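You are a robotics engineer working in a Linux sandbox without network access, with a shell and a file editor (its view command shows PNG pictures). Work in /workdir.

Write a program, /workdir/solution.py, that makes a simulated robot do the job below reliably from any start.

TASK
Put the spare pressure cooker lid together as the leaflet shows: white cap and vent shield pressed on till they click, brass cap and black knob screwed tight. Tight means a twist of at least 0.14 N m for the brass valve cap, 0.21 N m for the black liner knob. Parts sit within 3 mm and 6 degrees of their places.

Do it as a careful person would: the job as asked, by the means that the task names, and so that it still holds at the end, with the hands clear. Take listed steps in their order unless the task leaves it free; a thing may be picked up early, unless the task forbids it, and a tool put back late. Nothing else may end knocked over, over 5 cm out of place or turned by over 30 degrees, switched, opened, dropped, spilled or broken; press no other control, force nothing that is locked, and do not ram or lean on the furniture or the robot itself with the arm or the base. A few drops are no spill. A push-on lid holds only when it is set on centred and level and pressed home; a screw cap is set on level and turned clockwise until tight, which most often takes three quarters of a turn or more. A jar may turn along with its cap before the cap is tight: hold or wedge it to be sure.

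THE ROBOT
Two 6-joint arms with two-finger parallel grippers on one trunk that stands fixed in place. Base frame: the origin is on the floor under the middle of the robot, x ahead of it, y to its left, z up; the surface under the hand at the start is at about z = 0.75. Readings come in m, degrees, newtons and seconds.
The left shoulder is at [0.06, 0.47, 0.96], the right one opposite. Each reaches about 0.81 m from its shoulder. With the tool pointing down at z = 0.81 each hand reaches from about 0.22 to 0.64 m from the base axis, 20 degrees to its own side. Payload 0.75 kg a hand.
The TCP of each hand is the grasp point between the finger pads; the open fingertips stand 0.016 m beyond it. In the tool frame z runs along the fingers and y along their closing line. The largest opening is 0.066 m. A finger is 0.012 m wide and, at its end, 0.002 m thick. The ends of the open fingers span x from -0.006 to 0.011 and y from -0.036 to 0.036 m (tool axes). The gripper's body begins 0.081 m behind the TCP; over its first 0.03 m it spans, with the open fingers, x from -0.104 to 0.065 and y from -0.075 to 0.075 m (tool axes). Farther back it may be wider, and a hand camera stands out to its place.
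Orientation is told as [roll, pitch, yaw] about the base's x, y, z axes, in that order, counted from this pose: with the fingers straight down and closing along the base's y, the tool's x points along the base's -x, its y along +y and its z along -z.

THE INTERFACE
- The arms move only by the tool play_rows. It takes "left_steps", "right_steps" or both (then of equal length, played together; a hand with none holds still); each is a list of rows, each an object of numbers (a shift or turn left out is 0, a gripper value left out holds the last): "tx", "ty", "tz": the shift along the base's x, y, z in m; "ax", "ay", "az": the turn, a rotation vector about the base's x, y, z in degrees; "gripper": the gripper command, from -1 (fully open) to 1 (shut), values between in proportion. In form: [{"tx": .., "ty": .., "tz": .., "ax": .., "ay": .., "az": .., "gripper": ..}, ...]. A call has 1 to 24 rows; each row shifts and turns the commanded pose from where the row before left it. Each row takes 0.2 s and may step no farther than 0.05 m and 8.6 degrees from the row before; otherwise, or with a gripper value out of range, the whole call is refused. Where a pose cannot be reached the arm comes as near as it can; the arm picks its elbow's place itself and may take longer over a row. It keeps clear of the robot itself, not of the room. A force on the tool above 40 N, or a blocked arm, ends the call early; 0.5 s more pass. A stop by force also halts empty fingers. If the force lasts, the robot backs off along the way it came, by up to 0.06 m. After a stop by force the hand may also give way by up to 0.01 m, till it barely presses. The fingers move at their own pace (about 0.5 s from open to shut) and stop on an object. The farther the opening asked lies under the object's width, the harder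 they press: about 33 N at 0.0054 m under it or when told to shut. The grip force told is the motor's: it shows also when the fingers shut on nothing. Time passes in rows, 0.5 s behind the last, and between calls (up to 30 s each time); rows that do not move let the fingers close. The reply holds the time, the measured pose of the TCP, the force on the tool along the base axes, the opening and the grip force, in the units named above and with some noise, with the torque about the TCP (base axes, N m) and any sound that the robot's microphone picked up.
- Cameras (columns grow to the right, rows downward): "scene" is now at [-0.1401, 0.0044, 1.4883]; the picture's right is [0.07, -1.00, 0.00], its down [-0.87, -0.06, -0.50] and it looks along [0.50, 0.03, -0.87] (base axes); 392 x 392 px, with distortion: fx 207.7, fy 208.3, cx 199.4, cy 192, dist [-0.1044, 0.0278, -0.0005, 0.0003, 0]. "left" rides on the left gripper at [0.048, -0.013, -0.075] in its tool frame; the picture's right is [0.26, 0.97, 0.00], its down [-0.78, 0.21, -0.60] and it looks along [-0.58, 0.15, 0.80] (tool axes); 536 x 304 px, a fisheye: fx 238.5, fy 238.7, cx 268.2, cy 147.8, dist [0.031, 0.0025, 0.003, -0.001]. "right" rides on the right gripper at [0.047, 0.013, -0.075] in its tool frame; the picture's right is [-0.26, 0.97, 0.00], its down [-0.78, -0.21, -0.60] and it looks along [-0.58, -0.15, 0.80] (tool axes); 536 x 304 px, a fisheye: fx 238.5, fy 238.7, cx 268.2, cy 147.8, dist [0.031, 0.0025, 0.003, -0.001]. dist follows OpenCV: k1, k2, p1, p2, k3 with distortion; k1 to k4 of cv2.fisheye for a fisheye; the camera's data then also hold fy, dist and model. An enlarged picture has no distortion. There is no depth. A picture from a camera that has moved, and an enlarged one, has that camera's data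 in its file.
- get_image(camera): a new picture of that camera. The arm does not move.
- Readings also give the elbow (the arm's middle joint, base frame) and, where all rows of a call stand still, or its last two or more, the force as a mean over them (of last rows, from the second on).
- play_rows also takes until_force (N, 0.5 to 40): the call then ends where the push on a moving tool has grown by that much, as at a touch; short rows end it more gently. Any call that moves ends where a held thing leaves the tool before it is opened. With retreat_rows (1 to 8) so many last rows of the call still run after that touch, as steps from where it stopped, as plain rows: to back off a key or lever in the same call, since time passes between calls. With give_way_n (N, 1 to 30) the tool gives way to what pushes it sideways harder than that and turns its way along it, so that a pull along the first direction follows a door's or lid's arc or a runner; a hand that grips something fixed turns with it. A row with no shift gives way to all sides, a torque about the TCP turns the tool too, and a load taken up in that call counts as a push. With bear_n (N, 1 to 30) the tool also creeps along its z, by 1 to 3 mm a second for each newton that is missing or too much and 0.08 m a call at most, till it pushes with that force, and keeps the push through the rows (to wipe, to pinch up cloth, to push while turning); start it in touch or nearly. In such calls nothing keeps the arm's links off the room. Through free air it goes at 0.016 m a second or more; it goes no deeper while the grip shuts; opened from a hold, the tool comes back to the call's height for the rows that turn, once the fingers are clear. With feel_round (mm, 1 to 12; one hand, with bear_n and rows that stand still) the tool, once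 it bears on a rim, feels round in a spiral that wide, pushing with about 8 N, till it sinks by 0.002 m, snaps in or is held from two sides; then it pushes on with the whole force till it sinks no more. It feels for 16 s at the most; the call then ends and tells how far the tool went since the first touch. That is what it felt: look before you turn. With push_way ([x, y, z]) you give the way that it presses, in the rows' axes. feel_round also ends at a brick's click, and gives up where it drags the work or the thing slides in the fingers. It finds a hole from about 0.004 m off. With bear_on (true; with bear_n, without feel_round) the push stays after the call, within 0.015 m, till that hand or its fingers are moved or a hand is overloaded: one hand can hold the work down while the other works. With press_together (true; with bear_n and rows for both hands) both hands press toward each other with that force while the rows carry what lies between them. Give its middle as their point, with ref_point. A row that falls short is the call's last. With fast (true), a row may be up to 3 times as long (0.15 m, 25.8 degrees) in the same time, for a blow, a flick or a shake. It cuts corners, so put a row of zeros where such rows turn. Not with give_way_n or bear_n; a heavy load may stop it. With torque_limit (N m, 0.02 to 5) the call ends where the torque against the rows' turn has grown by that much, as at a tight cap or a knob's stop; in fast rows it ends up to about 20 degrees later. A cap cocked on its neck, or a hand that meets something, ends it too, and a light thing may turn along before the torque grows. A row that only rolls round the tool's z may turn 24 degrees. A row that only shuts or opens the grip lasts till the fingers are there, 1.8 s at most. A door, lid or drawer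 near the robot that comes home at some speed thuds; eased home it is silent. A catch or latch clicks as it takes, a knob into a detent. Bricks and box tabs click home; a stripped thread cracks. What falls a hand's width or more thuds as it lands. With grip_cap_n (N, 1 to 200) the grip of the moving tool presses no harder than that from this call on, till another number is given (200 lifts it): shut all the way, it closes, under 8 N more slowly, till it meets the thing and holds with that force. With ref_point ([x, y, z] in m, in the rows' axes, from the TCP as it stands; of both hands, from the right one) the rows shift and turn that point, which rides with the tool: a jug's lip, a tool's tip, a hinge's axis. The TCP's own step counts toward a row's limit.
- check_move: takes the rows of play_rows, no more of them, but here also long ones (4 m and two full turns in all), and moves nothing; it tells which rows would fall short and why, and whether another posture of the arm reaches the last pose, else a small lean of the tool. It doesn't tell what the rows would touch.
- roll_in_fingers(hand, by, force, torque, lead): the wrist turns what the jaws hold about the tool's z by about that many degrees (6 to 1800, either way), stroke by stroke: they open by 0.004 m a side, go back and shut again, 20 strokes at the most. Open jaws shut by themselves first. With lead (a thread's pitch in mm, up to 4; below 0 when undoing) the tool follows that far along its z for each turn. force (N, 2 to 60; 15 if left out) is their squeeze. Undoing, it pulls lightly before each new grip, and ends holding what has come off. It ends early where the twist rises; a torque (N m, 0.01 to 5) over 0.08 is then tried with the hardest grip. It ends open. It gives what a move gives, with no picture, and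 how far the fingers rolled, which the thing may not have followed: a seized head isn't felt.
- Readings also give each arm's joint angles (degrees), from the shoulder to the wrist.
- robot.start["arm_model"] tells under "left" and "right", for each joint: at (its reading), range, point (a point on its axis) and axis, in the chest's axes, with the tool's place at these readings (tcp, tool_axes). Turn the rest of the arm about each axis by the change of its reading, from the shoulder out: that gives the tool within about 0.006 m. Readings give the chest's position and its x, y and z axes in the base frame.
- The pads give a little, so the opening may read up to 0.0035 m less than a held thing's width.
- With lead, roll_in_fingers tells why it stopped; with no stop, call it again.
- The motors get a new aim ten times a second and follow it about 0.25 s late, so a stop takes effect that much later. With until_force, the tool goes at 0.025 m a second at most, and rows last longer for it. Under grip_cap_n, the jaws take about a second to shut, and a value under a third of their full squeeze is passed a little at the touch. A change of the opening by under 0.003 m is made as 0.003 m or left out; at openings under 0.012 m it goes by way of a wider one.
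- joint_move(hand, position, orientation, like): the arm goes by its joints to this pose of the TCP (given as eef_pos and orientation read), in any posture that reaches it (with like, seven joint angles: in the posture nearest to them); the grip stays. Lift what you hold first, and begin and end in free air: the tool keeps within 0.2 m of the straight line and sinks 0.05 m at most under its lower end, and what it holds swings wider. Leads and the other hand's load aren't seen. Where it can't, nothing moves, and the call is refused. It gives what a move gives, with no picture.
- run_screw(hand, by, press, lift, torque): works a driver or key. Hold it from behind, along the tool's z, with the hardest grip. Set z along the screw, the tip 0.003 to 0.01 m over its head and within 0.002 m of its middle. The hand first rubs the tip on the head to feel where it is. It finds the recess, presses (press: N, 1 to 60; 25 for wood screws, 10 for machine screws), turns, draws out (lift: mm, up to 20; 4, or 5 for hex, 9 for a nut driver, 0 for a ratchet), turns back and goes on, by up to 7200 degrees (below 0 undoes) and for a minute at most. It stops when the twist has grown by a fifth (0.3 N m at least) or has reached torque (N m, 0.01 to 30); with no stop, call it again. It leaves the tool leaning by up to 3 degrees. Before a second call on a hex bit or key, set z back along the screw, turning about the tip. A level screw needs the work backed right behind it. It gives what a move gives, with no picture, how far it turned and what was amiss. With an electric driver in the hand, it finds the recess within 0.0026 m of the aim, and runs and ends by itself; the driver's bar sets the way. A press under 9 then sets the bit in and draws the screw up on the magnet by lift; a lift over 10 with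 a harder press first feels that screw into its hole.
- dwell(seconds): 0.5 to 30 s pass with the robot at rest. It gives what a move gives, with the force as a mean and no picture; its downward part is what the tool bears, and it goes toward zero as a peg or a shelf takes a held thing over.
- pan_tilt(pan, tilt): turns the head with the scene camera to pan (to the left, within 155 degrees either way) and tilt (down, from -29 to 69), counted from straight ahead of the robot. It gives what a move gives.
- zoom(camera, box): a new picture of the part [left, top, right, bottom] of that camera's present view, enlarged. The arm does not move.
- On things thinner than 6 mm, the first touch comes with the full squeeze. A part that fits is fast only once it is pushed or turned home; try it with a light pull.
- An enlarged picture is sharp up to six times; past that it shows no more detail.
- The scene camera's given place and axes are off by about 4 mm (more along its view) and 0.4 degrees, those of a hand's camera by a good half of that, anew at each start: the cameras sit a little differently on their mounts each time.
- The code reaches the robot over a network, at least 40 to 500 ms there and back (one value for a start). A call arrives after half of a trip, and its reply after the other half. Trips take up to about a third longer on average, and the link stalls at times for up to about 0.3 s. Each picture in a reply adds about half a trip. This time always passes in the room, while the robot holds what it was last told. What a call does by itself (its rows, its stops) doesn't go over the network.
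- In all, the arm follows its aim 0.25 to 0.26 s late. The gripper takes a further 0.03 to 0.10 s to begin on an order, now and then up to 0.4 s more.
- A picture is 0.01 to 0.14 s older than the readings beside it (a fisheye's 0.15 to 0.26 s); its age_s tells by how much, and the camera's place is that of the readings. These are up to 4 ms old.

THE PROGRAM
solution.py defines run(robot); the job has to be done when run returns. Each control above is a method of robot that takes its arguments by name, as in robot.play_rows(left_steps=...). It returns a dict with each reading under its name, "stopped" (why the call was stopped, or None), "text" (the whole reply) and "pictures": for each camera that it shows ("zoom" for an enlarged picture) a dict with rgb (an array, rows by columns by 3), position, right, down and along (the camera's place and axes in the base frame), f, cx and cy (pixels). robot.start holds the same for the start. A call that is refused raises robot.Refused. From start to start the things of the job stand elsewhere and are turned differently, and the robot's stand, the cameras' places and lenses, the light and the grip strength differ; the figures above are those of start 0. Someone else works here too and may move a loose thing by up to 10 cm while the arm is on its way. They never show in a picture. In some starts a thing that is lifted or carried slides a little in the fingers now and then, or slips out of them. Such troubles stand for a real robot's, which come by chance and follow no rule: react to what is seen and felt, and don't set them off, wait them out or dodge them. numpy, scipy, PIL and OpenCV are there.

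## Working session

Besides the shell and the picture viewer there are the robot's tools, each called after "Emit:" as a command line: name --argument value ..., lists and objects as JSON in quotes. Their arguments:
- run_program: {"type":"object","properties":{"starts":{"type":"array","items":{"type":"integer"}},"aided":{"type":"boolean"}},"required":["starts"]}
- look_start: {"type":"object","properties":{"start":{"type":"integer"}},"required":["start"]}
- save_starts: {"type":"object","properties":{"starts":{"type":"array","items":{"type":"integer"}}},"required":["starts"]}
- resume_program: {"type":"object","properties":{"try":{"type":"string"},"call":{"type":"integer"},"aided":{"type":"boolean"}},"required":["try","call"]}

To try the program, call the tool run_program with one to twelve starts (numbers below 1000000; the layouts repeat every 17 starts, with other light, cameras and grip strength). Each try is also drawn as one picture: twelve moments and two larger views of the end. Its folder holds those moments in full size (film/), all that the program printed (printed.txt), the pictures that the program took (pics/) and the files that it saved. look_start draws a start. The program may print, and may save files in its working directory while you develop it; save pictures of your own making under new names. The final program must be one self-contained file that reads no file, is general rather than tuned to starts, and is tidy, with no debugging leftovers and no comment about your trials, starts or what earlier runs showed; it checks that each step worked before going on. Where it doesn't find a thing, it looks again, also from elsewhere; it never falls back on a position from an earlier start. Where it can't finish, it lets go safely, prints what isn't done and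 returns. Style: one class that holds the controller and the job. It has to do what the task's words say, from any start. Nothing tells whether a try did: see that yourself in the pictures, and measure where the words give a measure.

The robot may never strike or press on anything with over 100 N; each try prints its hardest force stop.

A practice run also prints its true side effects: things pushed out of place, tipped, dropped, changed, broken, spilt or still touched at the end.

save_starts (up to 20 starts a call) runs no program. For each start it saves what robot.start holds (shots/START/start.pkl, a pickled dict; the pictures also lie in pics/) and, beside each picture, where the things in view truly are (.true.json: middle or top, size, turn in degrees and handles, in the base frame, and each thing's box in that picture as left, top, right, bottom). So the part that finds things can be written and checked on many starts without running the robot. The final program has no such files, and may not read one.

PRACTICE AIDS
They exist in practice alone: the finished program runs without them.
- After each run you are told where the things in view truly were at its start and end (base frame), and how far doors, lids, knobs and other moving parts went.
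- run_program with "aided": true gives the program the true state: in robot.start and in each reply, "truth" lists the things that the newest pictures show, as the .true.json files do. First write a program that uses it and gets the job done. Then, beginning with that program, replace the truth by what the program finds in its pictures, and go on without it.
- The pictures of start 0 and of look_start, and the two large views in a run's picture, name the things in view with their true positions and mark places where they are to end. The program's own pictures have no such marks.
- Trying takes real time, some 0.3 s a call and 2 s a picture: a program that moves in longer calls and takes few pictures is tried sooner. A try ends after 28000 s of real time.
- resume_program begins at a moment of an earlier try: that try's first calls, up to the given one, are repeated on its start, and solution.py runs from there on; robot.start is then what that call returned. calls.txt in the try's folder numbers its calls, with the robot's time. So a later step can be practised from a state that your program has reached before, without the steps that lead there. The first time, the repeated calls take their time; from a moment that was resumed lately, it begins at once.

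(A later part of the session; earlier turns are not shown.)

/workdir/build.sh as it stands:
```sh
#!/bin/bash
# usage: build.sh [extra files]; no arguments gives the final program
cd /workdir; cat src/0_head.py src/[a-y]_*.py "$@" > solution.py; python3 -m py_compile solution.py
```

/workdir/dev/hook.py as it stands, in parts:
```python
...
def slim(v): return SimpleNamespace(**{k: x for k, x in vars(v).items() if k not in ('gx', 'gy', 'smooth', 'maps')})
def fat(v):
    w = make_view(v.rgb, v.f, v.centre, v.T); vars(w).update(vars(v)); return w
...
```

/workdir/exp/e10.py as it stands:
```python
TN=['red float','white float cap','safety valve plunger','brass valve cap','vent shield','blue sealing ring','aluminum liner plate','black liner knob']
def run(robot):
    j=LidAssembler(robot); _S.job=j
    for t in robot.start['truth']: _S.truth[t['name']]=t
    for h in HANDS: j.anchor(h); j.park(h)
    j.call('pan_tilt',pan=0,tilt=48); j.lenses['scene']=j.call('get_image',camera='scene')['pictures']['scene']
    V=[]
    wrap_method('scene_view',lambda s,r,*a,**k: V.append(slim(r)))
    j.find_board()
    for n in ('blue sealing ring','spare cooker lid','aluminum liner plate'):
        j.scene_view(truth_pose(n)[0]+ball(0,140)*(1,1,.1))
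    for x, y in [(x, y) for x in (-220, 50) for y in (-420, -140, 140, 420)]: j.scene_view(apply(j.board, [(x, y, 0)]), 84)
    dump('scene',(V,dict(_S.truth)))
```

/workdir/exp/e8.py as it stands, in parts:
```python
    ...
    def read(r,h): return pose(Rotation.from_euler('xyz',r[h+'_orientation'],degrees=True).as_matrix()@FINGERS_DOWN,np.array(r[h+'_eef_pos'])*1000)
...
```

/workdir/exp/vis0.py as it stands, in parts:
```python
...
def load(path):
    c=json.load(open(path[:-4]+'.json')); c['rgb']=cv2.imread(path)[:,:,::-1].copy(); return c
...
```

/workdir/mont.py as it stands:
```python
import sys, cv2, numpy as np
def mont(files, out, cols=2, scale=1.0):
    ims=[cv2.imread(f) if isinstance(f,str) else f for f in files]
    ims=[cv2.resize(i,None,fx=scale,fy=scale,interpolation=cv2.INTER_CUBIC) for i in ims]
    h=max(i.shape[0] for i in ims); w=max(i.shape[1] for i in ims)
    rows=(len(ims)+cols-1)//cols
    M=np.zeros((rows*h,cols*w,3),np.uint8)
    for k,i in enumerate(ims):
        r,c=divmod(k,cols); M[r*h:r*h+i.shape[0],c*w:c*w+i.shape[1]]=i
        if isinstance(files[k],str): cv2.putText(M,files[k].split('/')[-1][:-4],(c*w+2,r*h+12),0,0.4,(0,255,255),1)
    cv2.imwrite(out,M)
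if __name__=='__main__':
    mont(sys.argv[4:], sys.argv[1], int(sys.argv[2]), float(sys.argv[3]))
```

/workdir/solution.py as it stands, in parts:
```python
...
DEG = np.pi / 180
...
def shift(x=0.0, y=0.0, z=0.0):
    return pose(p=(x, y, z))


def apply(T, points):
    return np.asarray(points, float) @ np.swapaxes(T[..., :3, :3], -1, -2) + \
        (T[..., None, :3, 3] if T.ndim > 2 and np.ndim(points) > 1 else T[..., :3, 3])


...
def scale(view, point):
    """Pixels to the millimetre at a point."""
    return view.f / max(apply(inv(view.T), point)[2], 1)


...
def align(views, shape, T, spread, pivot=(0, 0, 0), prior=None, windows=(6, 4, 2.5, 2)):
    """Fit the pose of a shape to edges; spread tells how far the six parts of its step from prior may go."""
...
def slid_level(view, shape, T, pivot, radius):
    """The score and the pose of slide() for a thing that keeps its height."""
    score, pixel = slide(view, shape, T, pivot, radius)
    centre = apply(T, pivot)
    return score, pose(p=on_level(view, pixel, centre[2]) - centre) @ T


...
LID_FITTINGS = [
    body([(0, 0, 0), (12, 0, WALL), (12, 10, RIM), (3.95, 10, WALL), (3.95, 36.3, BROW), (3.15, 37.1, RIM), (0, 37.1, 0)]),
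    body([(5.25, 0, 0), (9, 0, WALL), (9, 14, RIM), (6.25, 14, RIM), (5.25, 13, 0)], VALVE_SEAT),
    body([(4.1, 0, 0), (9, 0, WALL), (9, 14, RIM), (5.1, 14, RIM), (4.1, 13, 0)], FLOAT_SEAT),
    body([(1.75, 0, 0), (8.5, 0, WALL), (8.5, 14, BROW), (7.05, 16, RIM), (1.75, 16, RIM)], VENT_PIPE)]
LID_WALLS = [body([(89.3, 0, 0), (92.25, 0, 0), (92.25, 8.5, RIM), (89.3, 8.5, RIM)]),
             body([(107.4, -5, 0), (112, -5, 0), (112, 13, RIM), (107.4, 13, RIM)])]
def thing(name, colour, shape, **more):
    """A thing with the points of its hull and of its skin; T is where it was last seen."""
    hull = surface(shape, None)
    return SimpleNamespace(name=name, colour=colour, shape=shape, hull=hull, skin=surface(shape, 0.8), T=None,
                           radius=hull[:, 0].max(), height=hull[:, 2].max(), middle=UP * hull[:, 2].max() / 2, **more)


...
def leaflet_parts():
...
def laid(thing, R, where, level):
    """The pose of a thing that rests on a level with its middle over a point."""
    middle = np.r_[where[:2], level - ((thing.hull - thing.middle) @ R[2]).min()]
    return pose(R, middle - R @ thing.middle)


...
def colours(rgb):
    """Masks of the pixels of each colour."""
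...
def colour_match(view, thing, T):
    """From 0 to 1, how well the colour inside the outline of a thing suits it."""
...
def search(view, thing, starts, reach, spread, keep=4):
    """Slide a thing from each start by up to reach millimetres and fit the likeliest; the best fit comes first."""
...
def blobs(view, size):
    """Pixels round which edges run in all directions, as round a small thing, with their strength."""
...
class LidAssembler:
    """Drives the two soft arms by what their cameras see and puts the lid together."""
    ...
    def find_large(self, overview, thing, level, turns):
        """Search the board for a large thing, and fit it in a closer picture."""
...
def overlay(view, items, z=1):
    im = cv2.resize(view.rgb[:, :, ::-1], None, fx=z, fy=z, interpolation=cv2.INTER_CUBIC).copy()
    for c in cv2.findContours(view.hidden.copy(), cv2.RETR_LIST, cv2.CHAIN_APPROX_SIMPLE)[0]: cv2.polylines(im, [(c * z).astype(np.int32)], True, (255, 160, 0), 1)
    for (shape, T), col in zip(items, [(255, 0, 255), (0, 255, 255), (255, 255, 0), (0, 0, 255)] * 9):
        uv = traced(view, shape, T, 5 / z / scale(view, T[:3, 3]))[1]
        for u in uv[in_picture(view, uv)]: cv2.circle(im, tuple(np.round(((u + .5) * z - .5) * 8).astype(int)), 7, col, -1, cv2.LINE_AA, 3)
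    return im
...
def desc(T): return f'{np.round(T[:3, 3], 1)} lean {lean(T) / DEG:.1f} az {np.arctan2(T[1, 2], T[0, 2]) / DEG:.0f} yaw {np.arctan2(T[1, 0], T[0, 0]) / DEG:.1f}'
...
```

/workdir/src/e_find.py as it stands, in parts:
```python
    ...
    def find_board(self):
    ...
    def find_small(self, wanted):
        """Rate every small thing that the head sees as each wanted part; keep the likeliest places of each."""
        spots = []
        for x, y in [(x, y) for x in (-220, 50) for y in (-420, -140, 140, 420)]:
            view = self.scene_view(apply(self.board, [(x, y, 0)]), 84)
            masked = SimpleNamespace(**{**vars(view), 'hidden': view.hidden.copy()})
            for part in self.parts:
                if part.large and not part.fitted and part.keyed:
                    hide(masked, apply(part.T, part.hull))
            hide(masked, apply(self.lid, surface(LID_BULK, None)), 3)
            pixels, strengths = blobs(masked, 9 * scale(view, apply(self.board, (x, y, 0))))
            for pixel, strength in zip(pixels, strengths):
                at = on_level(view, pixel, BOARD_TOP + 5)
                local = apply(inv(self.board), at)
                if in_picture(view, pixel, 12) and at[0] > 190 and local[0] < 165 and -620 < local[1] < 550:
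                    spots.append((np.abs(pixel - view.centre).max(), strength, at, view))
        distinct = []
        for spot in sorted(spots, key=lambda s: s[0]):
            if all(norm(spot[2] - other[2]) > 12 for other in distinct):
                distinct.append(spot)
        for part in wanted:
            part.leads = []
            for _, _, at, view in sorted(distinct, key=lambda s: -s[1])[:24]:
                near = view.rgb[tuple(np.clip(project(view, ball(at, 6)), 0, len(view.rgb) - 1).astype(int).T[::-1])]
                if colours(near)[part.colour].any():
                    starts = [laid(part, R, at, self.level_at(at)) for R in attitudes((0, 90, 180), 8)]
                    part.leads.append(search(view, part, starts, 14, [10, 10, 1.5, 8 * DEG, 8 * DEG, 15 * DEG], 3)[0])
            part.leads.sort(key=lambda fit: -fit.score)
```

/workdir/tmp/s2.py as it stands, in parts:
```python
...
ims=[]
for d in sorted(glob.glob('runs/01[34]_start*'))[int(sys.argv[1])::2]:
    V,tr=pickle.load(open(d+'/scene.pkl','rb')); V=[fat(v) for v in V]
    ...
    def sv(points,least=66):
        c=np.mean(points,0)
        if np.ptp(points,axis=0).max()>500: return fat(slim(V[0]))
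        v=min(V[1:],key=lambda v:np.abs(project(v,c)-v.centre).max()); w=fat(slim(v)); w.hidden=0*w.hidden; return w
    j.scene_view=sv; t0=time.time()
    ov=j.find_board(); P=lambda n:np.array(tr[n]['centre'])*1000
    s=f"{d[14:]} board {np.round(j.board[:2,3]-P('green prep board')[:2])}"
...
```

Emit:
run_program --starts '[34,35,38,39,40,41,44,45,46,48,49,50]' --aided true

```text
start 34: the program ran to its end; ended at 17 s after 20 calls; force stops 0; side effects: none; picture: runs/015_start34/film.png
truly, at the start (base frame, m): red float middle [0.37, 0.121, 0.762], turned -53.0 degrees; safety valve plunger middle [0.347, -0.219, 0.763], turned -154.0 degrees; blue sealing ring middle [0.603, 0.408, 0.772], turned 79.0 degrees; aluminum liner plate middle [0.648, -0.308, 0.771], turned -8.0 degrees; white float cap middle [0.395, 0.038, 0.769], turned 148.0 degrees; brass valve cap middle [0.456, -0.164, 0.776], turned 66.0 degrees; vent shield middle [0.347, -0.237, 0.762], turned 35.0 degrees; black liner knob middle [0.366, -0.382, 0.76], turned -46.0 degrees; spare cooker lid middle [0.538, 0.03, 0.797], turned -90.0 degrees; green prep board middle [0.563, 0.03, 0.762], turned -90.0 degrees
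truly, at the end (base frame, m): red float middle [0.37, 0.121, 0.762], turned -53.0 degrees; safety valve plunger middle [0.347, -0.219, 0.763], turned -154.0 degrees; blue sealing ring middle [0.603, 0.408, 0.772], turned 79.0 degrees; aluminum liner plate middle [0.648, -0.308, 0.771], turned -8.0 degrees; white float cap middle [0.395, 0.038, 0.769], turned 148.0 degrees; brass valve cap middle [0.456, -0.164, 0.776], turned 66.0 degrees; vent shield middle [0.347, -0.237, 0.762], turned 35.0 degrees; black liner knob middle [0.366, -0.382, 0.76], turned -46.0 degrees; tray divider middle [0.373, 0.791, 0.788], turned -90.0 degrees; tray divider middle [0.338, 0.791, 0.788], turned -90.0 degrees

start 35: the program ran to its end; ended at 20 s after 21 calls; force stops 0; side effects: none; picture: runs/015_start35/film.png
truly, at the start (base frame, m): red float middle [0.377, -0.099, 0.762], turned 85.0 degrees; safety valve plunger middle [0.381, -0.285, 0.763], turned -165.0 degrees; blue sealing ring middle [0.544, 0.285, 0.772], turned -171.0 degrees; aluminum liner plate middle [0.607, -0.395, 0.771], turned 14.0 degrees; white float cap middle [0.351, -0.028, 0.76], turned 63.0 degrees; brass valve cap middle [0.341, 0.013, 0.764], turned 46.0 degrees; vent shield middle [0.349, -0.231, 0.762], turned 52.0 degrees; black liner knob middle [0.414, -0.365, 0.772], turned -112.0 degrees; spare cooker lid middle [0.538, -0.07, 0.797], turned -90.0 degrees; green prep board middle [0.563, -0.07, 0.762], turned -90.0 degrees
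truly, at the end (base frame, m): red float middle [0.377, -0.099, 0.762], turned 85.0 degrees; safety valve plunger middle [0.381, -0.285, 0.763], turned -165.0 degrees; blue sealing ring middle [0.544, 0.285, 0.772], turned -171.0 degrees; aluminum liner plate middle [0.607, -0.395, 0.771], turned 14.0 degrees; white float cap middle [0.351, -0.028, 0.76], turned 63.0 degrees; brass valve cap middle [0.341, 0.013, 0.764], turned 46.0 degrees; vent shield middle [0.349, -0.231, 0.762], turned 52.0 degrees; black liner knob middle [0.414, -0.365, 0.772], turned -112.0 degrees; tray divider middle [0.373, 0.691, 0.788], turned -90.0 degrees; tray divider middle [0.338, 0.691, 0.788], turned -90.0 degrees; linen tray middle [0.583, 0.691, 0.775], turned -90.0 degrees

start 38: the program ran to its end; ended at 24 s after 20 calls; force stops 0; side effects: none; picture: runs/015_start38/film.png
truly, at the start (base frame, m): red float middle [0.411, 0.046, 0.762], turned 73.0 degrees; safety valve plunger middle [0.413, -0.203, 0.763], turned 166.0 degrees; blue sealing ring middle [0.573, 0.381, 0.772], turned -168.0 degrees; aluminum liner plate middle [0.634, -0.225, 0.771], turned -103.0 degrees; white float cap middle [0.412, 0.142, 0.757], turned 62.0 degrees; brass valve cap middle [0.452, -0.33, 0.776], turned 103.0 degrees; vent shield middle [0.449, -0.239, 0.774], turned -102.0 degrees; black liner knob middle [0.412, -0.092, 0.76], turned -157.0 degrees; spare cooker lid middle [0.588, 0.08, 0.797], turned -90.0 degrees; green prep board middle [0.613, 0.08, 0.762], turned -90.0 degrees
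truly, at the end (base frame, m): red float middle [0.411, 0.046, 0.762], turned 73.0 degrees; safety valve plunger middle [0.413, -0.203, 0.763], turned 166.0 degrees; blue sealing ring middle [0.573, 0.381, 0.772], turned -168.0 degrees; aluminum liner plate middle [0.634, -0.225, 0.771], turned -103.0 degrees; white float cap middle [0.412, 0.142, 0.757], turned 62.0 degrees; brass valve cap middle [0.452, -0.33, 0.776], turned 103.0 degrees; vent shield middle [0.449, -0.239, 0.774], turned -102.0 degrees; black liner knob middle [0.412, -0.092, 0.76], turned -157.0 degrees; tray divider middle [0.388, 0.841, 0.788], turned -90.0 degrees; tray divider middle [0.423, 0.841, 0.788], turned -90.0 degrees

start 39: the program ran to its end; ended at 22 s after 21 calls; force stops 0; side effects: none; picture: runs/015_start39/film.png
truly, at the start (base frame, m): red float middle [0.405, -0.042, 0.774], turned -33.0 degrees; safety valve plunger middle [0.365, -0.082, 0.763], turned -84.0 degrees; blue sealing ring middle [0.588, 0.21, 0.772], turned -90.0 degrees; aluminum liner plate middle [0.619, -0.306, 0.771], turned -74.0 degrees; white float cap middle [0.413, 0.113, 0.769], turned -38.0 degrees; brass valve cap middle [0.426, -0.312, 0.776], turned -112.0 degrees; vent shield middle [0.394, -0.185, 0.774], turned 161.0 degrees; black liner knob middle [0.335, -0.202, 0.76], turned 153.0 degrees; spare cooker lid middle [0.538, -0.07, 0.797], turned -90.0 degrees; green prep board middle [0.563, -0.07, 0.762], turned -90.0 degrees
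truly, at the end (base frame, m): red float middle [0.405, -0.042, 0.774], turned -33.0 degrees; safety valve plunger middle [0.365, -0.082, 0.763], turned -84.0 degrees; blue sealing ring middle [0.588, 0.21, 0.772], turned -90.0 degrees; aluminum liner plate middle [0.619, -0.306, 0.771], turned -74.0 degrees; white float cap middle [0.413, 0.113, 0.769], turned -38.0 degrees; brass valve cap middle [0.426, -0.312, 0.776], turned -112.0 degrees; vent shield middle [0.394, -0.185, 0.774], turned 161.0 degrees; black liner knob middle [0.335, -0.202, 0.76], turned 153.0 degrees; tray divider middle [0.373, 0.691, 0.788], turned -90.0 degrees; tray divider middle [0.338, 0.691, 0.788], turned -90.0 degrees; linen tray middle [0.583, 0.691, 0.775], turned -90.0 degrees

start 40: the program ran to its end; ended at 18 s after 21 calls; force stops 0; side effects: none; picture: runs/015_start40/film.png
truly, at the start (base frame, m): red float middle [0.402, 0.234, 0.774], turned 127.0 degrees; safety valve plunger middle [0.5, -0.309, 0.775], turned 164.0 degrees; blue sealing ring middle [0.587, 0.192, 0.772], turned 91.0 degrees; aluminum liner plate middle [0.601, -0.456, 0.771], turned 33.0 degrees; white float cap middle [0.394, -0.069, 0.769], turned -85.0 degrees; brass valve cap middle [0.345, -0.295, 0.764], turned 18.0 degrees; vent shield middle [0.338, -0.092, 0.762], turned 48.0 degrees; black liner knob middle [0.496, -0.213, 0.772], turned 171.0 degrees; spare cooker lid middle [0.538, -0.07, 0.797], turned -90.0 degrees; green prep board middle [0.563, -0.07, 0.762], turned -90.0 degrees
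truly, at the end (base frame, m): red float middle [0.402, 0.234, 0.774], turned 127.0 degrees; safety valve plunger middle [0.5, -0.309, 0.775], turned 164.0 degrees; blue sealing ring middle [0.587, 0.192, 0.772], turned 91.0 degrees; aluminum liner plate middle [0.601, -0.456, 0.771], turned 33.0 degrees; white float cap middle [0.394, -0.069, 0.769], turned -85.0 degrees; brass valve cap middle [0.345, -0.295, 0.764], turned 18.0 degrees; vent shield middle [0.338, -0.092, 0.762], turned 48.0 degrees; black liner knob middle [0.496, -0.213, 0.772], turned 171.0 degrees; tray divider middle [0.373, 0.691, 0.788], turned -90.0 degrees; tray divider middle [0.338, 0.691, 0.788], turned -90.0 degrees; linen tray middle [0.583, 0.691, 0.775], turned -90.0 degrees

start 41: the program ran to its end; ended at 22 s after 20 calls; force stops 0; side effects: none; picture: runs/015_start41/film.png
truly, at the start (base frame, m): red float middle [0.479, 0.032, 0.774], turned -16.0 degrees; safety valve plunger middle [0.515, -0.011, 0.775], turned 35.0 degrees; blue sealing ring middle [0.611, 0.181, 0.772], turned 12.0 degrees; aluminum liner plate middle [0.628, -0.392, 0.771], turned -90.0 degrees; white float cap middle [0.345, -0.117, 0.76], turned -115.0 degrees; brass valve cap middle [0.4, -0.506, 0.776], turned 86.0 degrees; vent shield middle [0.353, -0.229, 0.762], turned -165.0 degrees; black liner knob middle [0.406, -0.366, 0.772], turned 168.0 degrees; spare cooker lid middle [0.538, -0.17, 0.797], turned -90.0 degrees; green prep board middle [0.563, -0.17, 0.762], turned -90.0 degrees
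truly, at the end (base frame, m): red float middle [0.479, 0.032, 0.774], turned -16.0 degrees; safety valve plunger middle [0.515, -0.011, 0.775], turned 35.0 degrees; blue sealing ring middle [0.611, 0.181, 0.772], turned 12.0 degrees; aluminum liner plate middle [0.628, -0.392, 0.771], turned -90.0 degrees; white float cap middle [0.345, -0.117, 0.76], turned -115.0 degrees; brass valve cap middle [0.4, -0.506, 0.776], turned 86.0 degrees; vent shield middle [0.353, -0.229, 0.762], turned -165.0 degrees; black liner knob middle [0.406, -0.366, 0.772], turned 168.0 degrees; tray divider middle [0.373, 0.591, 0.788], turned -90.0 degrees; tray divider middle [0.338, 0.591, 0.788], turned -90.0 degrees; linen tray middle [0.583, 0.591, 0.775], turned -90.0 degrees

start 44: the program ran to its end; ended at 18 s after 20 calls; force stops 0; side effects: none; picture: runs/015_start44/film.png
truly, at the start (base frame, m): red float middle [0.373, -0.02, 0.756], turned 93.0 degrees; safety valve plunger middle [0.381, 0.039, 0.763], turned 77.0 degrees; blue sealing ring middle [0.569, 0.405, 0.772], turned -81.0 degrees; aluminum liner plate middle [0.642, -0.252, 0.771], turned -1.0 degrees; white float cap middle [0.415, 0.183, 0.769], turned 122.0 degrees; brass valve cap middle [0.36, 0.096, 0.763], turned -84.0 degrees; vent shield middle [0.342, -0.106, 0.762], turned 168.0 degrees; black liner knob middle [0.349, -0.295, 0.76], turned 152.0 degrees; spare cooker lid middle [0.538, 0.03, 0.797], turned -90.0 degrees; green prep board middle [0.563, 0.03, 0.762], turned -90.0 degrees
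truly, at the end (base frame, m): red float middle [0.373, -0.02, 0.756], turned 93.0 degrees; safety valve plunger middle [0.381, 0.039, 0.763], turned 77.0 degrees; blue sealing ring middle [0.569, 0.405, 0.772], turned -81.0 degrees; aluminum liner plate middle [0.642, -0.252, 0.771], turned -1.0 degrees; white float cap middle [0.415, 0.183, 0.769], turned 122.0 degrees; brass valve cap middle [0.36, 0.096, 0.763], turned -84.0 degrees; vent shield middle [0.342, -0.106, 0.762], turned 168.0 degrees; black liner knob middle [0.349, -0.295, 0.76], turned 152.0 degrees; tray divider middle [0.373, 0.791, 0.788], turned -90.0 degrees; tray divider middle [0.338, 0.791, 0.788], turned -90.0 degrees

start 45: the program ran to its end; ended at 18 s after 20 calls; force stops 0; side effects: none; picture: runs/015_start45/film.png
truly, at the start (base frame, m): red float middle [0.435, 0.394, 0.774], turned 43.0 degrees; safety valve plunger middle [0.343, 0.138, 0.763], turned -131.0 degrees; blue sealing ring middle [0.605, 0.458, 0.772], turned -78.0 degrees; aluminum liner plate middle [0.611, -0.216, 0.771], turned -146.0 degrees; white float cap middle [0.347, 0.066, 0.757], turned 144.0 degrees; brass valve cap middle [0.429, -0.116, 0.776], turned -54.0 degrees; vent shield middle [0.334, -0.193, 0.762], turned 156.0 degrees; black liner knob middle [0.38, -0.264, 0.767], turned -164.0 degrees; spare cooker lid middle [0.538, 0.08, 0.797], turned -90.0 degrees; green prep board middle [0.563, 0.08, 0.762], turned -90.0 degrees
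truly, at the end (base frame, m): red float middle [0.435, 0.394, 0.774], turned 43.0 degrees; safety valve plunger middle [0.343, 0.138, 0.763], turned -131.0 degrees; blue sealing ring middle [0.605, 0.458, 0.772], turned -78.0 degrees; aluminum liner plate middle [0.611, -0.216, 0.771], turned -146.0 degrees; white float cap middle [0.347, 0.066, 0.757], turned 144.0 degrees; brass valve cap middle [0.429, -0.116, 0.776], turned -54.0 degrees; vent shield middle [0.334, -0.193, 0.762], turned 156.0 degrees; black liner knob middle [0.38, -0.264, 0.767], turned -164.0 degrees; tray divider middle [0.373, 0.841, 0.788], turned -90.0 degrees; tray divider middle [0.338, 0.841, 0.788], turned -90.0 degrees

start 46: the program ran to its end; ended at 22 s after 21 calls; force stops 0; side effects: none; picture: runs/015_start46/film.png
truly, at the start (base frame, m): red float middle [0.438, 0.228, 0.774], turned -118.0 degrees; safety valve plunger middle [0.36, -0.093, 0.763], turned 53.0 degrees; blue sealing ring middle [0.581, 0.304, 0.772], turned -100.0 degrees; aluminum liner plate middle [0.569, -0.25, 0.771], turned -74.0 degrees; white float cap middle [0.36, 0.043, 0.757], turned -81.0 degrees; brass valve cap middle [0.35, -0.024, 0.764], turned 167.0 degrees; vent shield middle [0.352, -0.184, 0.762], turned 116.0 degrees; black liner knob middle [0.383, -0.367, 0.768], turned -44.0 degrees; spare cooker lid middle [0.538, -0.02, 0.797], turned -90.0 degrees; green prep board middle [0.563, -0.02, 0.762], turned -90.0 degrees
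truly, at the end (base frame, m): red float middle [0.438, 0.228, 0.774], turned -118.0 degrees; safety valve plunger middle [0.36, -0.093, 0.763], turned 53.0 degrees; blue sealing ring middle [0.581, 0.304, 0.772], turned -100.0 degrees; aluminum liner plate middle [0.569, -0.25, 0.771], turned -74.0 degrees; white float cap middle [0.36, 0.043, 0.757], turned -81.0 degrees; brass valve cap middle [0.35, -0.024, 0.764], turned 167.0 degrees; vent shield middle [0.352, -0.184, 0.762], turned 116.0 degrees; black liner knob middle [0.383, -0.367, 0.768], turned -44.0 degrees; tray divider middle [0.373, 0.74, 0.788], turned -90.0 degrees; tray divider middle [0.338, 0.74, 0.788], turned -90.0 degrees; linen tray middle [0.583, 0.741, 0.775], turned -90.0 degrees

start 48: the program ran to its end; ended at 27 s after 21 calls; force stops 0; side effects: none; picture: runs/015_start48/film.png
truly, at the start (base frame, m): red float middle [0.498, 0.072, 0.774], turned -84.0 degrees; safety valve plunger middle [0.369, -0.183, 0.763], turned 125.0 degrees; blue sealing ring middle [0.542, 0.258, 0.772], turned -107.0 degrees; aluminum liner plate middle [0.538, -0.342, 0.771], turned 171.0 degrees; white float cap middle [0.359, -0.14, 0.757], turned 75.0 degrees; brass valve cap middle [0.455, -0.528, 0.763], turned 9.0 degrees; vent shield middle [0.341, -0.236, 0.762], turned 59.0 degrees; black liner knob middle [0.36, -0.401, 0.76], turned -87.0 degrees; spare cooker lid middle [0.538, -0.07, 0.797], turned -90.0 degrees; green prep board middle [0.563, -0.07, 0.762], turned -90.0 degrees
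truly, at the end (base frame, m): red float middle [0.498, 0.072, 0.774], turned -84.0 degrees; safety valve plunger middle [0.369, -0.183, 0.763], turned 125.0 degrees; blue sealing ring middle [0.542, 0.258, 0.772], turned -107.0 degrees; aluminum liner plate middle [0.538, -0.342, 0.771], turned 171.0 degrees; white float cap middle [0.359, -0.14, 0.757], turned 75.0 degrees; brass valve cap middle [0.455, -0.528, 0.763], turned 9.0 degrees; vent shield middle [0.341, -0.236, 0.762], turned 59.0 degrees; black liner knob middle [0.36, -0.401, 0.76], turned -87.0 degrees; tray divider middle [0.373, 0.691, 0.788], turned -90.0 degrees; tray divider middle [0.338, 0.691, 0.788], turned -90.0 degrees; linen tray middle [0.583, 0.691, 0.775], turned -90.0 degrees

start 49: the program ran to its end; ended at 18 s after 20 calls; force stops 0; side effects: none; picture: runs/015_start49/film.png
truly, at the start (base frame, m): red float middle [0.374, -0.076, 0.762], turned 112.0 degrees; safety valve plunger middle [0.352, 0.006, 0.763], turned -178.0 degrees; blue sealing ring middle [0.608, 0.349, 0.772], turned -175.0 degrees; aluminum liner plate middle [0.576, -0.344, 0.771], turned 36.0 degrees; white float cap middle [0.453, 0.289, 0.769], turned 69.0 degrees; brass valve cap middle [0.361, -0.264, 0.763], turned -84.0 degrees; vent shield middle [0.427, -0.191, 0.774], turned -31.0 degrees; black liner knob middle [0.354, -0.187, 0.76], turned 62.0 degrees; spare cooker lid middle [0.538, 0.03, 0.797], turned -90.0 degrees; green prep board middle [0.563, 0.03, 0.762], turned -90.0 degrees
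truly, at the end (base frame, m): red float middle [0.374, -0.076, 0.762], turned 112.0 degrees; safety valve plunger middle [0.352, 0.006, 0.763], turned -178.0 degrees; blue sealing ring middle [0.608, 0.349, 0.772], turned -175.0 degrees; aluminum liner plate middle [0.576, -0.344, 0.771], turned 36.0 degrees; white float cap middle [0.453, 0.289, 0.769], turned 69.0 degrees; brass valve cap middle [0.361, -0.264, 0.763], turned -84.0 degrees; vent shield middle [0.427, -0.191, 0.774], turned -31.0 degrees; black liner knob middle [0.354, -0.187, 0.76], turned 62.0 degrees; tray divider middle [0.373, 0.791, 0.788], turned -90.0 degrees; tray divider middle [0.338, 0.791, 0.788], turned -90.0 degrees

start 50: the program ran to its end; ended at 18 s after 21 calls; force stops 0; side effects: none; picture: runs/015_start50/film.png
truly, at the start (base frame, m): red float middle [0.36, -0.053, 0.762], turned 103.0 degrees; safety valve plunger middle [0.386, -0.269, 0.763], turned 148.0 degrees; blue sealing ring middle [0.599, 0.295, 0.772], turned 93.0 degrees; aluminum liner plate middle [0.683, -0.389, 0.771], turned -173.0 degrees; white float cap middle [0.381, -0.017, 0.757], turned 171.0 degrees; brass valve cap middle [0.455, -0.372, 0.776], turned 113.0 degrees; vent shield middle [0.366, -0.317, 0.763], turned 86.0 degrees; black liner knob middle [0.435, -0.501, 0.767], turned 106.0 degrees; spare cooker lid middle [0.538, -0.07, 0.797], turned -90.0 degrees; green prep board middle [0.563, -0.07, 0.762], turned -90.0 degrees
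truly, at the end (base frame, m): red float middle [0.36, -0.053, 0.762], turned 103.0 degrees; safety valve plunger middle [0.386, -0.269, 0.763], turned 148.0 degrees; blue sealing ring middle [0.599, 0.295, 0.772], turned 93.0 degrees; aluminum liner plate middle [0.683, -0.389, 0.771], turned -173.0 degrees; white float cap middle [0.381, -0.017, 0.757], turned 171.0 degrees; brass valve cap middle [0.455, -0.372, 0.776], turned 113.0 degrees; vent shield middle [0.366, -0.317, 0.763], turned 86.0 degrees; black liner knob middle [0.435, -0.501, 0.767], turned 106.0 degrees; tray divider middle [0.373, 0.691, 0.788], turned -90.0 degrees; tray divider middle [0.338, 0.691, 0.788], turned -90.0 degrees; linen tray middle [0.583, 0.691, 0.775], turned -90.0 degrees
```

```bash
cd /workdir; python3 - <<'E'
s=open('tmp/s2.py').read()
s=s.replace("runs/01[34]_start*","runs/015_start*")
s=s.replace("""        if np.ptp(points,axis=0).max()>500: return fat(slim(V[0]))
        v=min(V[1:],""","""        if np.ptp(points,axis=0).max()>500: return fat(slim(V[0 if np.ptp(points,axis=0).max()>1400 else 1]))
        v=min(V[5:] if least==84 else V[2:5],""")
s=s.replace("    ov=j.find_board()","    try: one(d,j,tr)\n    except Exception as e: print(d,repr(e))\ndef one(d,j,tr):\n    t0=time.time(); ov=j.find_board()")
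a=s.index("def one"); b=s.index("for d in sorted")
s=s[:b]+s[a:]+s[b:a]
open('tmp/s2.py','w').write(s)
E
(OMP_NUM_THREADS=1 python3 tmp/s2.py 0 > tmp/o1 2>&1 &  OMP_NUM_THREADS=1 python3 tmp/s2.py 1 > tmp/o2 2>&1; wait); cat tmp/o1 tmp/o2
```

```text
runs/015_start34 RuntimeError('the lid is not in sight')
runs/015_start38 RuntimeError('the lid is not in sight')
runs/015_start40 RuntimeError('the sealing ring is not in sight')
runs/015_start44 RuntimeError('the lid is not in sight')
runs/015_start46 RuntimeError('the lid is not in sight')
runs/015_start49 RuntimeError('the lid is not in sight')
runs/015_start35 RuntimeError('the sealing ring is not in sight')
runs/015_start39 RuntimeError('the sealing ring is not in sight')
runs/015_start41 RuntimeError('the sealing ring is not in sight')
runs/015_start45 RuntimeError('the lid is not in sight')
runs/015_start48 RuntimeError('the sealing ring is not in sight')
runs/015_start50 RuntimeError('the sealing ring is not in sight')
```

```bash
cd /workdir; python3 - <<'E'
import pickle
from solution import *
from mont import mont
V,tr=pickle.load(open('runs/015_start35/scene.pkl','rb')); V=[fat(v) for v in V]
P=lambda n:np.array(tr[n]['centre'])*1000
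ring=leaflet_parts()[5]; lid=thing('lid','grey',LID_FITTINGS+LID_WALLS)
ims=[]
for th,n,v,lev in ((ring,'blue sealing ring',V[2],762),(lid,'spare cooker lid',V[3],791)):
    T=laid(th,np.eye(3),P(n),lev); ov=V[1]
    s,T1=slid_level(ov,th.shape,T,th.middle,20); print(s,desc(T1),colour_match(ov,th,T1),scale(ov,P(n)))
    F=search(v,th,[T],20,[20, 20, 0.3, 0.1 * DEG, 0.1 * DEG, 10 * DEG]); print(F[0].score,F[0].seen,desc(F[0].T),colour_match(v,th,F[0].T), align([v],th.shape,F[0].T,[20, 20, 0.3, 0.1 * DEG, 0.1 * DEG, 10 * DEG]).score)
    ims+=[overlay(ov,[(th.shape,T1)],2),overlay(v,[(th.shape,F[0].T)],2)]
mont(ims,'tmp/a.png',2,1)
E
```

```text
0.3811858 [548.1 294.8 762. ] lean 0.0 az 0 yaw 0.0 1 0.33248093107551036
0.5874389576883675 1.0 [546. 295. 762.] lean 0.1 az -124 yaw -0.0 1 0.5932663873411167
0.27930278 [530. -61. 796.] lean 0.0 az 0 yaw 0.0 1.0 0.34029900300063887
0.6391633017913405 1.0 [538.1 -61.4 796. ] lean 0.1 az -101 yaw 0.2 1.0 0.6424847101021324
```

View /workdir/tmp/a.png

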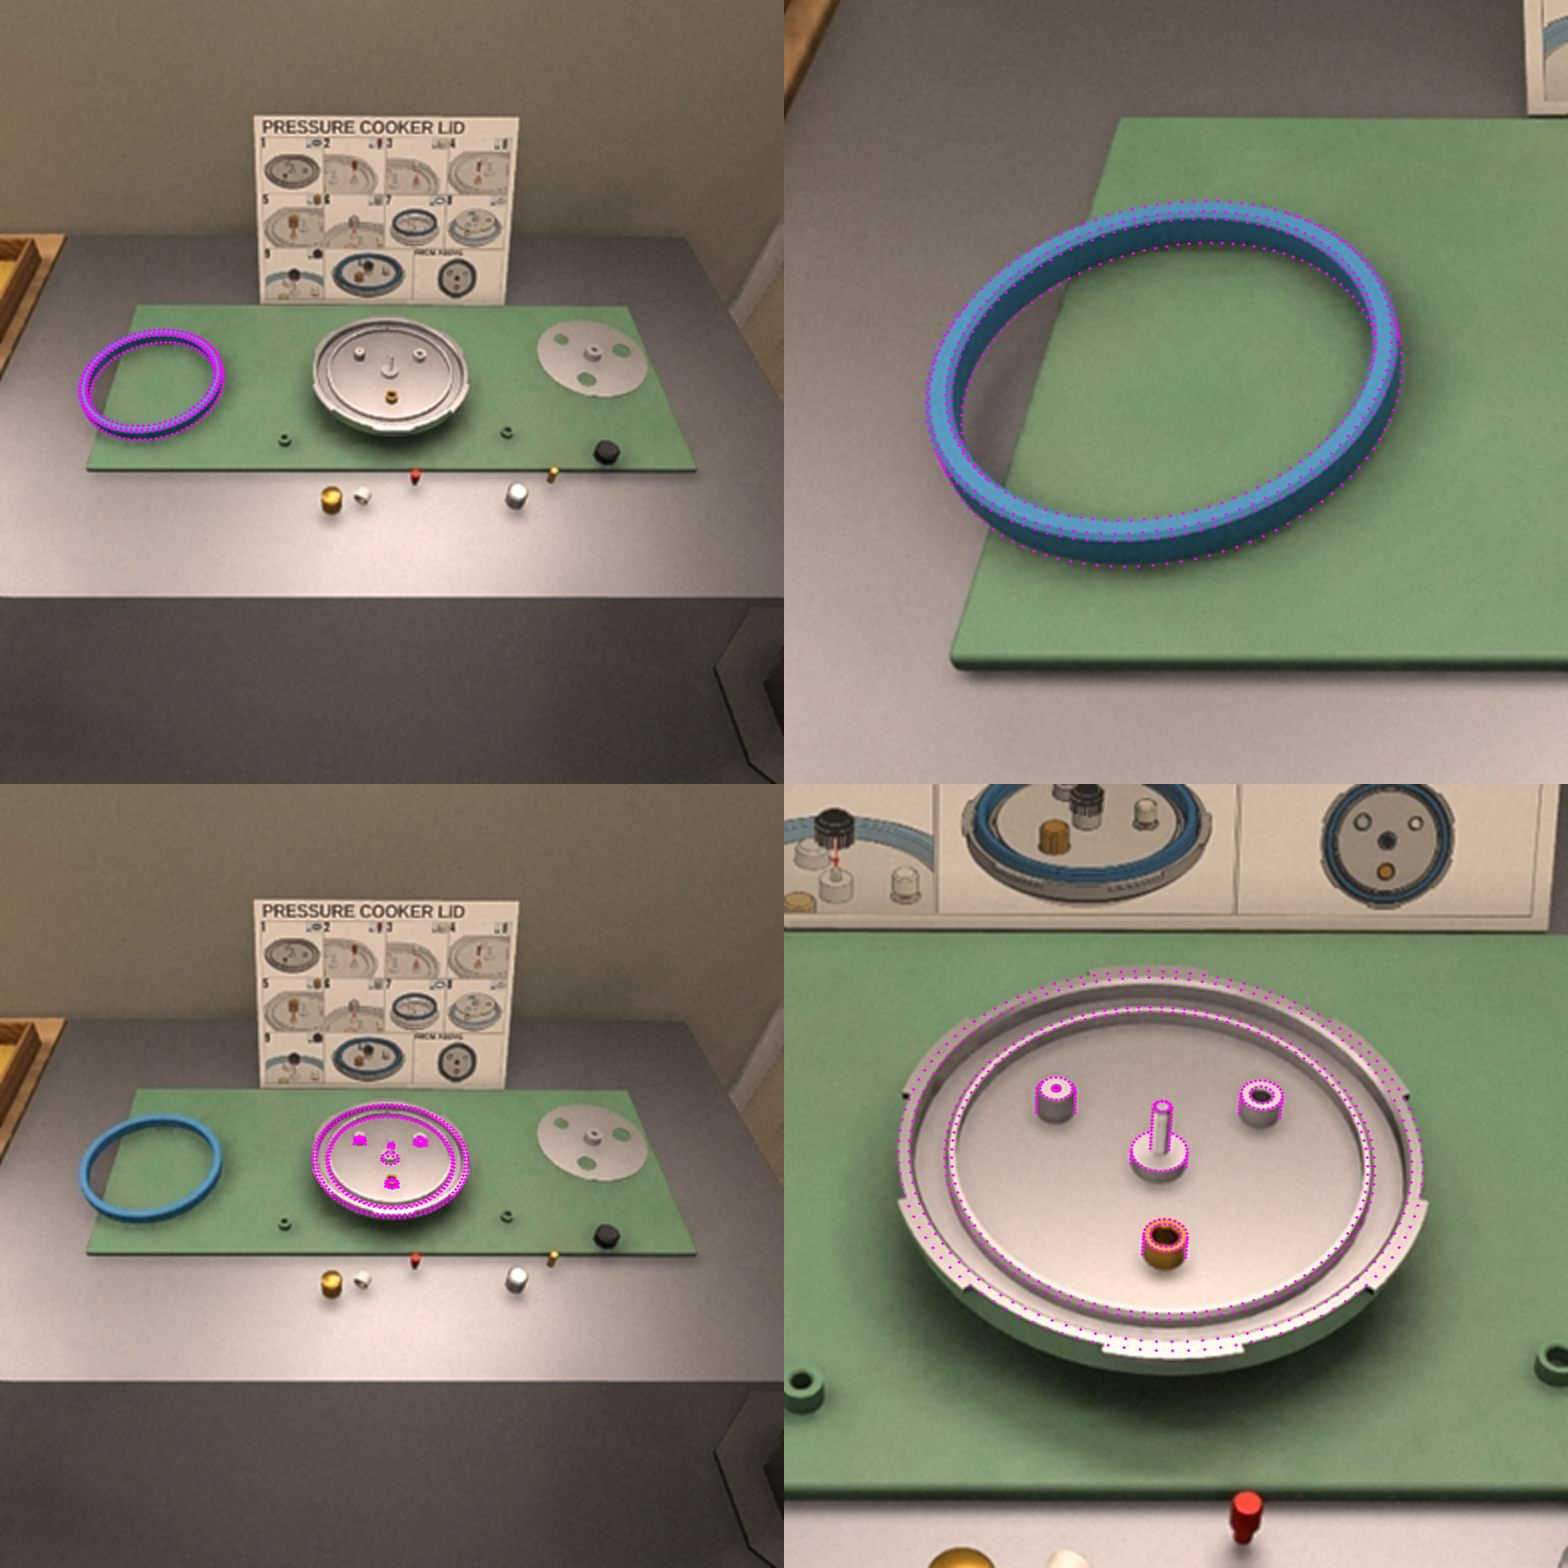

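```bash
cd /workdir; python3 - <<'E'
import pickle
from solution import *
for s in (34,35,40,44):
    V,tr=pickle.load(open(f'runs/015_start{s}/scene.pkl','rb')); V=[fat(v) for v in V]
    j=LidAssembler.__new__(LidAssembler); it=iter(V); j.scene_view=lambda *a:next(it)
    ov=j.find_board(); print(desc(j.board),tr['green prep board']['centre'])
    thing_=leaflet_parts()[5]; 
    places = apply(j.board, [(x, y, 0) for x in (-120, 0, 120) for y in np.arange(-420, 421, 120)])
    slid = [slid_level(ov, thing_.shape, laid(thing_, np.eye(3), at, 762), thing_.middle,int(75 * scale(ov, at))) for at in places]
    print([(round(float(a),2),np.round(T[:2,3]),round(colour_match(ov,thing_,T),2)) for a,T in sorted(slid,key=lambda s:-s[0])[:4]],tr['blue sealing ring']['centre'])
E
```

```text
[547.5  28.9 762. ] lean 0.0 az 102 yaw 0.3 [0.563, 0.03, 0.762]
[(0.37, array([592., 410.]), 1), (0.36, array([588., 407.]), 1), (0.35, array([588., 409.]), 1), (0.27, array([555.,  25.]), np.float64(0.0))] [0.603, 0.408, 0.772]
[557.6 -54.6 762. ] lean 0.0 az -179 yaw -0.0 [0.563, -0.07, 0.762]
[(0.38, array([545., 298.]), 1), (0.38, array([549., 297.]), 1), (0.3, array([536., 293.]), 1), (0.26, array([570., -54.]), np.float64(0.0))] [0.544, 0.285, 0.772]
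[548.8 -72.6 762. ] lean 0.0 az 176 yaw -0.4 [0.563, -0.07, 0.762]
[(0.36, array([576., 194.]), 1), (0.35, array([575., 191.]), 1), (0.33, array([575., 184.]), 1), (0.27, array([557., -60.]), np.float64(0.0))] [0.587, 0.192, 0.772]
[566.1  24.2 762. ] lean 0.0 az 176 yaw -0.1 [0.563, 0.03, 0.762]
[(0.39, array([579., 400.]), 1), (0.38, array([579., 399.]), 1), (0.32, array([587., 401.]), 1), (0.29, array([578.,  31.]), np.float64(0.0))] [0.569, 0.405, 0.772]
```

```bash
cd /workdir; python3 - <<'E'
import pickle
from solution import *
import solution
V,tr=pickle.load(open(f'runs/015_start35/scene.pkl','rb')); V=[fat(v) for v in V]
j=LidAssembler.__new__(LidAssembler); it=iter(V); j.scene_view=lambda *a:next(it)
ov=j.find_board(); j.scene_view=lambda *a:V[2]
ring=leaflet_parts()[5]
T=laid(ring,np.eye(3),np.array([545,298.]),762)
for dx in (0,3,8):
  for f in search(V[2],ring,[shift(dx)@T],20,[20, 20, 0.3, 0.1 * DEG, 0.1 * DEG, 10 * DEG]): print(f.score,desc(f.T))
print(desc(j.find_large(ov,ring,762,1)))
E
sed -n 14,32p tmp/s2.py
```

```text
0.5865935880676801 [546. 295. 762.] lean 0.1 az -124 yaw -0.0
0.5874837650475702 [546. 295. 762.] lean 0.1 az -124 yaw -0.0
0.5873941720401634 [546. 295. 762.] lean 0.1 az -124 yaw -0.1
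[546. 295. 762.] lean 0.1 az -124 yaw -0.0
    p=j.parts[6]; p.T=j.find_large(ov,p,BOARD_TOP,36); s+=f" plate {np.round(p.T[:2,3]-P(TN[6])[:2])} {wrap(np.arctan2(p.T[1,0],p.T[0,0])-(tr[TN[6]]['yaw']+90)*DEG)/DEG:.0f}"
    t1=time.time(); off=j.lid[:2,3]-P('spare cooker lid')[:2]
    j.find_small([p for p in j.parts if not p.large])
    print(s,f'{t1-t0:.1f}s {time.time()-t1:.1f}s')
    for p,n in zip(j.parts,TN):
        if p.large: continue
        who=lambda f:min([m for m in TN if m in tr],key=lambda m:norm(apply(f.T,p.middle)[:2]-off-P(m)[:2]))
        print('   ',p.name,tr[n]['tilt'],[f"{f.score:.2f} {who(f).split()[0] if norm(apply(f.T,p.middle)[:2]-off-P(who(f))[:2])<12 else '?'} {lean(f.T)/DEG:.0f}" for f in p.leads[:3]],'' if p.leads and who(p.leads[0])==n and norm(apply(p.leads[0].T,p.middle)[:2]-off-P(n)[:2])<9 else 'WRONG') if not(p.leads and who(p.leads[0])==n and norm(apply(p.leads[0].T,p.middle)[:2]-off-P(n)[:2])<9 and p.leads[0].score>.45) else 0
for d in sorted(glob.glob('runs/015_start*'))[int(sys.argv[1])::2]:
    V,tr=pickle.load(open(d+'/scene.pkl','rb')); V=[fat(v) for v in V]
    j=LidAssembler.__new__(LidAssembler); j.parts=leaflet_parts()
    def sv(points,least=66):
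        c=np.mean(points,0)
        if np.ptp(points,axis=0).max()>500: return fat(slim(V[0 if np.ptp(points,axis=0).max()>1400 else 1]))
        v=min(V[5:] if least==84 else V[2:5],key=lambda v:np.abs(project(v,c)-v.centre).max()); w=fat(slim(v)); w.hidden=0*w.hidden; return w
    j.scene_view=sv; t0=time.time()
    try: one(d,j,tr)
    except Exception as e: print(d,repr(e))
```

```bash
cd /workdir; sed -i 's/np.abs(project(v,c)-v.centre)/np.abs(project(v,c)-196)/' tmp/s2.py; sed -i 's/np.abs(pixel - view.centre).max()/np.abs(pixel - len(view.rgb) \/ 2).max()/' src/e_find.py; ./build.sh dev/hook.py exp/e10.py
(OMP_NUM_THREADS=1 python3 tmp/s2.py 0 > tmp/o1 2>&1 &  OMP_NUM_THREADS=1 python3 tmp/s2.py 1 > tmp/o2 2>&1; wait); cat tmp/o1 tmp/o2
```

```text
34 board [-16.  -1.] ring [-17.  -1.] lid [-14.   4.] 0 plate [-11.   9.] -0 1.4s 2.5s
    plunger 0 ['0.53 brass 91', '0.50 ? 91', '0.50 ? 91'] WRONG
38 board [-11.   2.] ring [-6.  3.] lid [-5.  3.] 0 plate [-3.  3.] 0 1.4s 2.3s
40 board [-14.  -3.] ring [-8.  0.] lid [-9.  0.] -0 plate [-13.   3.] -1 1.2s 2.6s
44 board [ 3. -6.] ring [10. -5.] lid [ 9. -5.] -0 plate [ 9. -6.] -0 1.4s 2.5s
    white cap 0 ['0.69 brass 88', '0.64 white 1', '0.48 ? 90'] WRONG
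46 board [-7.  9.] ring [0. 9.] lid [-1.  6.] 0 plate [-1.  5.] 0 1.2s 2.8s
    black knob 35 ['0.45 brass 2', '0.44 black 90', '0.41 black 91'] WRONG
49 board [-5.  0.] ring [ 0. -1.] lid [ 0. -1.] 0 plate [ 1. -1.] -0 1.2s 2.3s
35 board [-5. 15.] ring [ 2. 10.] lid [0. 9.] 0 plate [-0. 11.] -0 1.6s 2.6s
    white cap 90 ['0.45 safety 90', '0.44 ? 83', '0.42 black 90'] WRONG
39 board [-10. -10.] ring [-1. -9.] lid [ -3. -10.] -0 plate [ -5. -13.] -0 1.3s 2.3s
runs/015_start41 RuntimeError('the sealing ring is not in sight')
45 board [-0.  5.] ring [10.  5.] lid [5. 3.] -0 plate [3. 4.] -0 1.2s 2.6s
    vent shield 0 ['0.41 ? 91', '0.38 ? 87', '0.35 safety 88'] WRONG
    black knob 30 ['0.42 black 3', '0.40 black 92', '0.40 black 92'] 
48 board [-5. -6.] ring [ 1. -5.] lid [ 1. -6.] 0 plate [ 2. -8.] 1 1.3s 2.4s
50 board [0. 2.] ring [-2.  3.] lid [-1.  2.] 0 plate [2. 0.] -0 1.2s 2.6s
```

```bash
cd /workdir; python3 - <<'E'
import pickle
from solution import *
from mont import mont
ims=[]
for s,k in ((34,6),(35,7),(45,5),(46,5),(41,1),(41,2)):
    V,tr=pickle.load(open(f'runs/015_start{s}/scene.pkl','rb')); v=fat(V[k]); im=v.rgb[:,:,::-1].copy()
    if s!=41:
      for p,q in zip(*blobs(v,8)): cv2.putText(im,f'{q*100:.0f}',tuple(p.astype(int)+[10,0]),0,.3,(0,0,255))
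    else:
      c=colours(v.rgb); im[::2][c['blue'][::2]]=(0,0,255); print(v.rgb[c['blue']].mean(0) if c['blue'].any() else 0)
    ims.append(im)
mont(ims,'tmp/a.png',3,1.6)
E
```

```text
[ 50.16  90.85 116.29]
[ 50.98 102.17 135.75]
```

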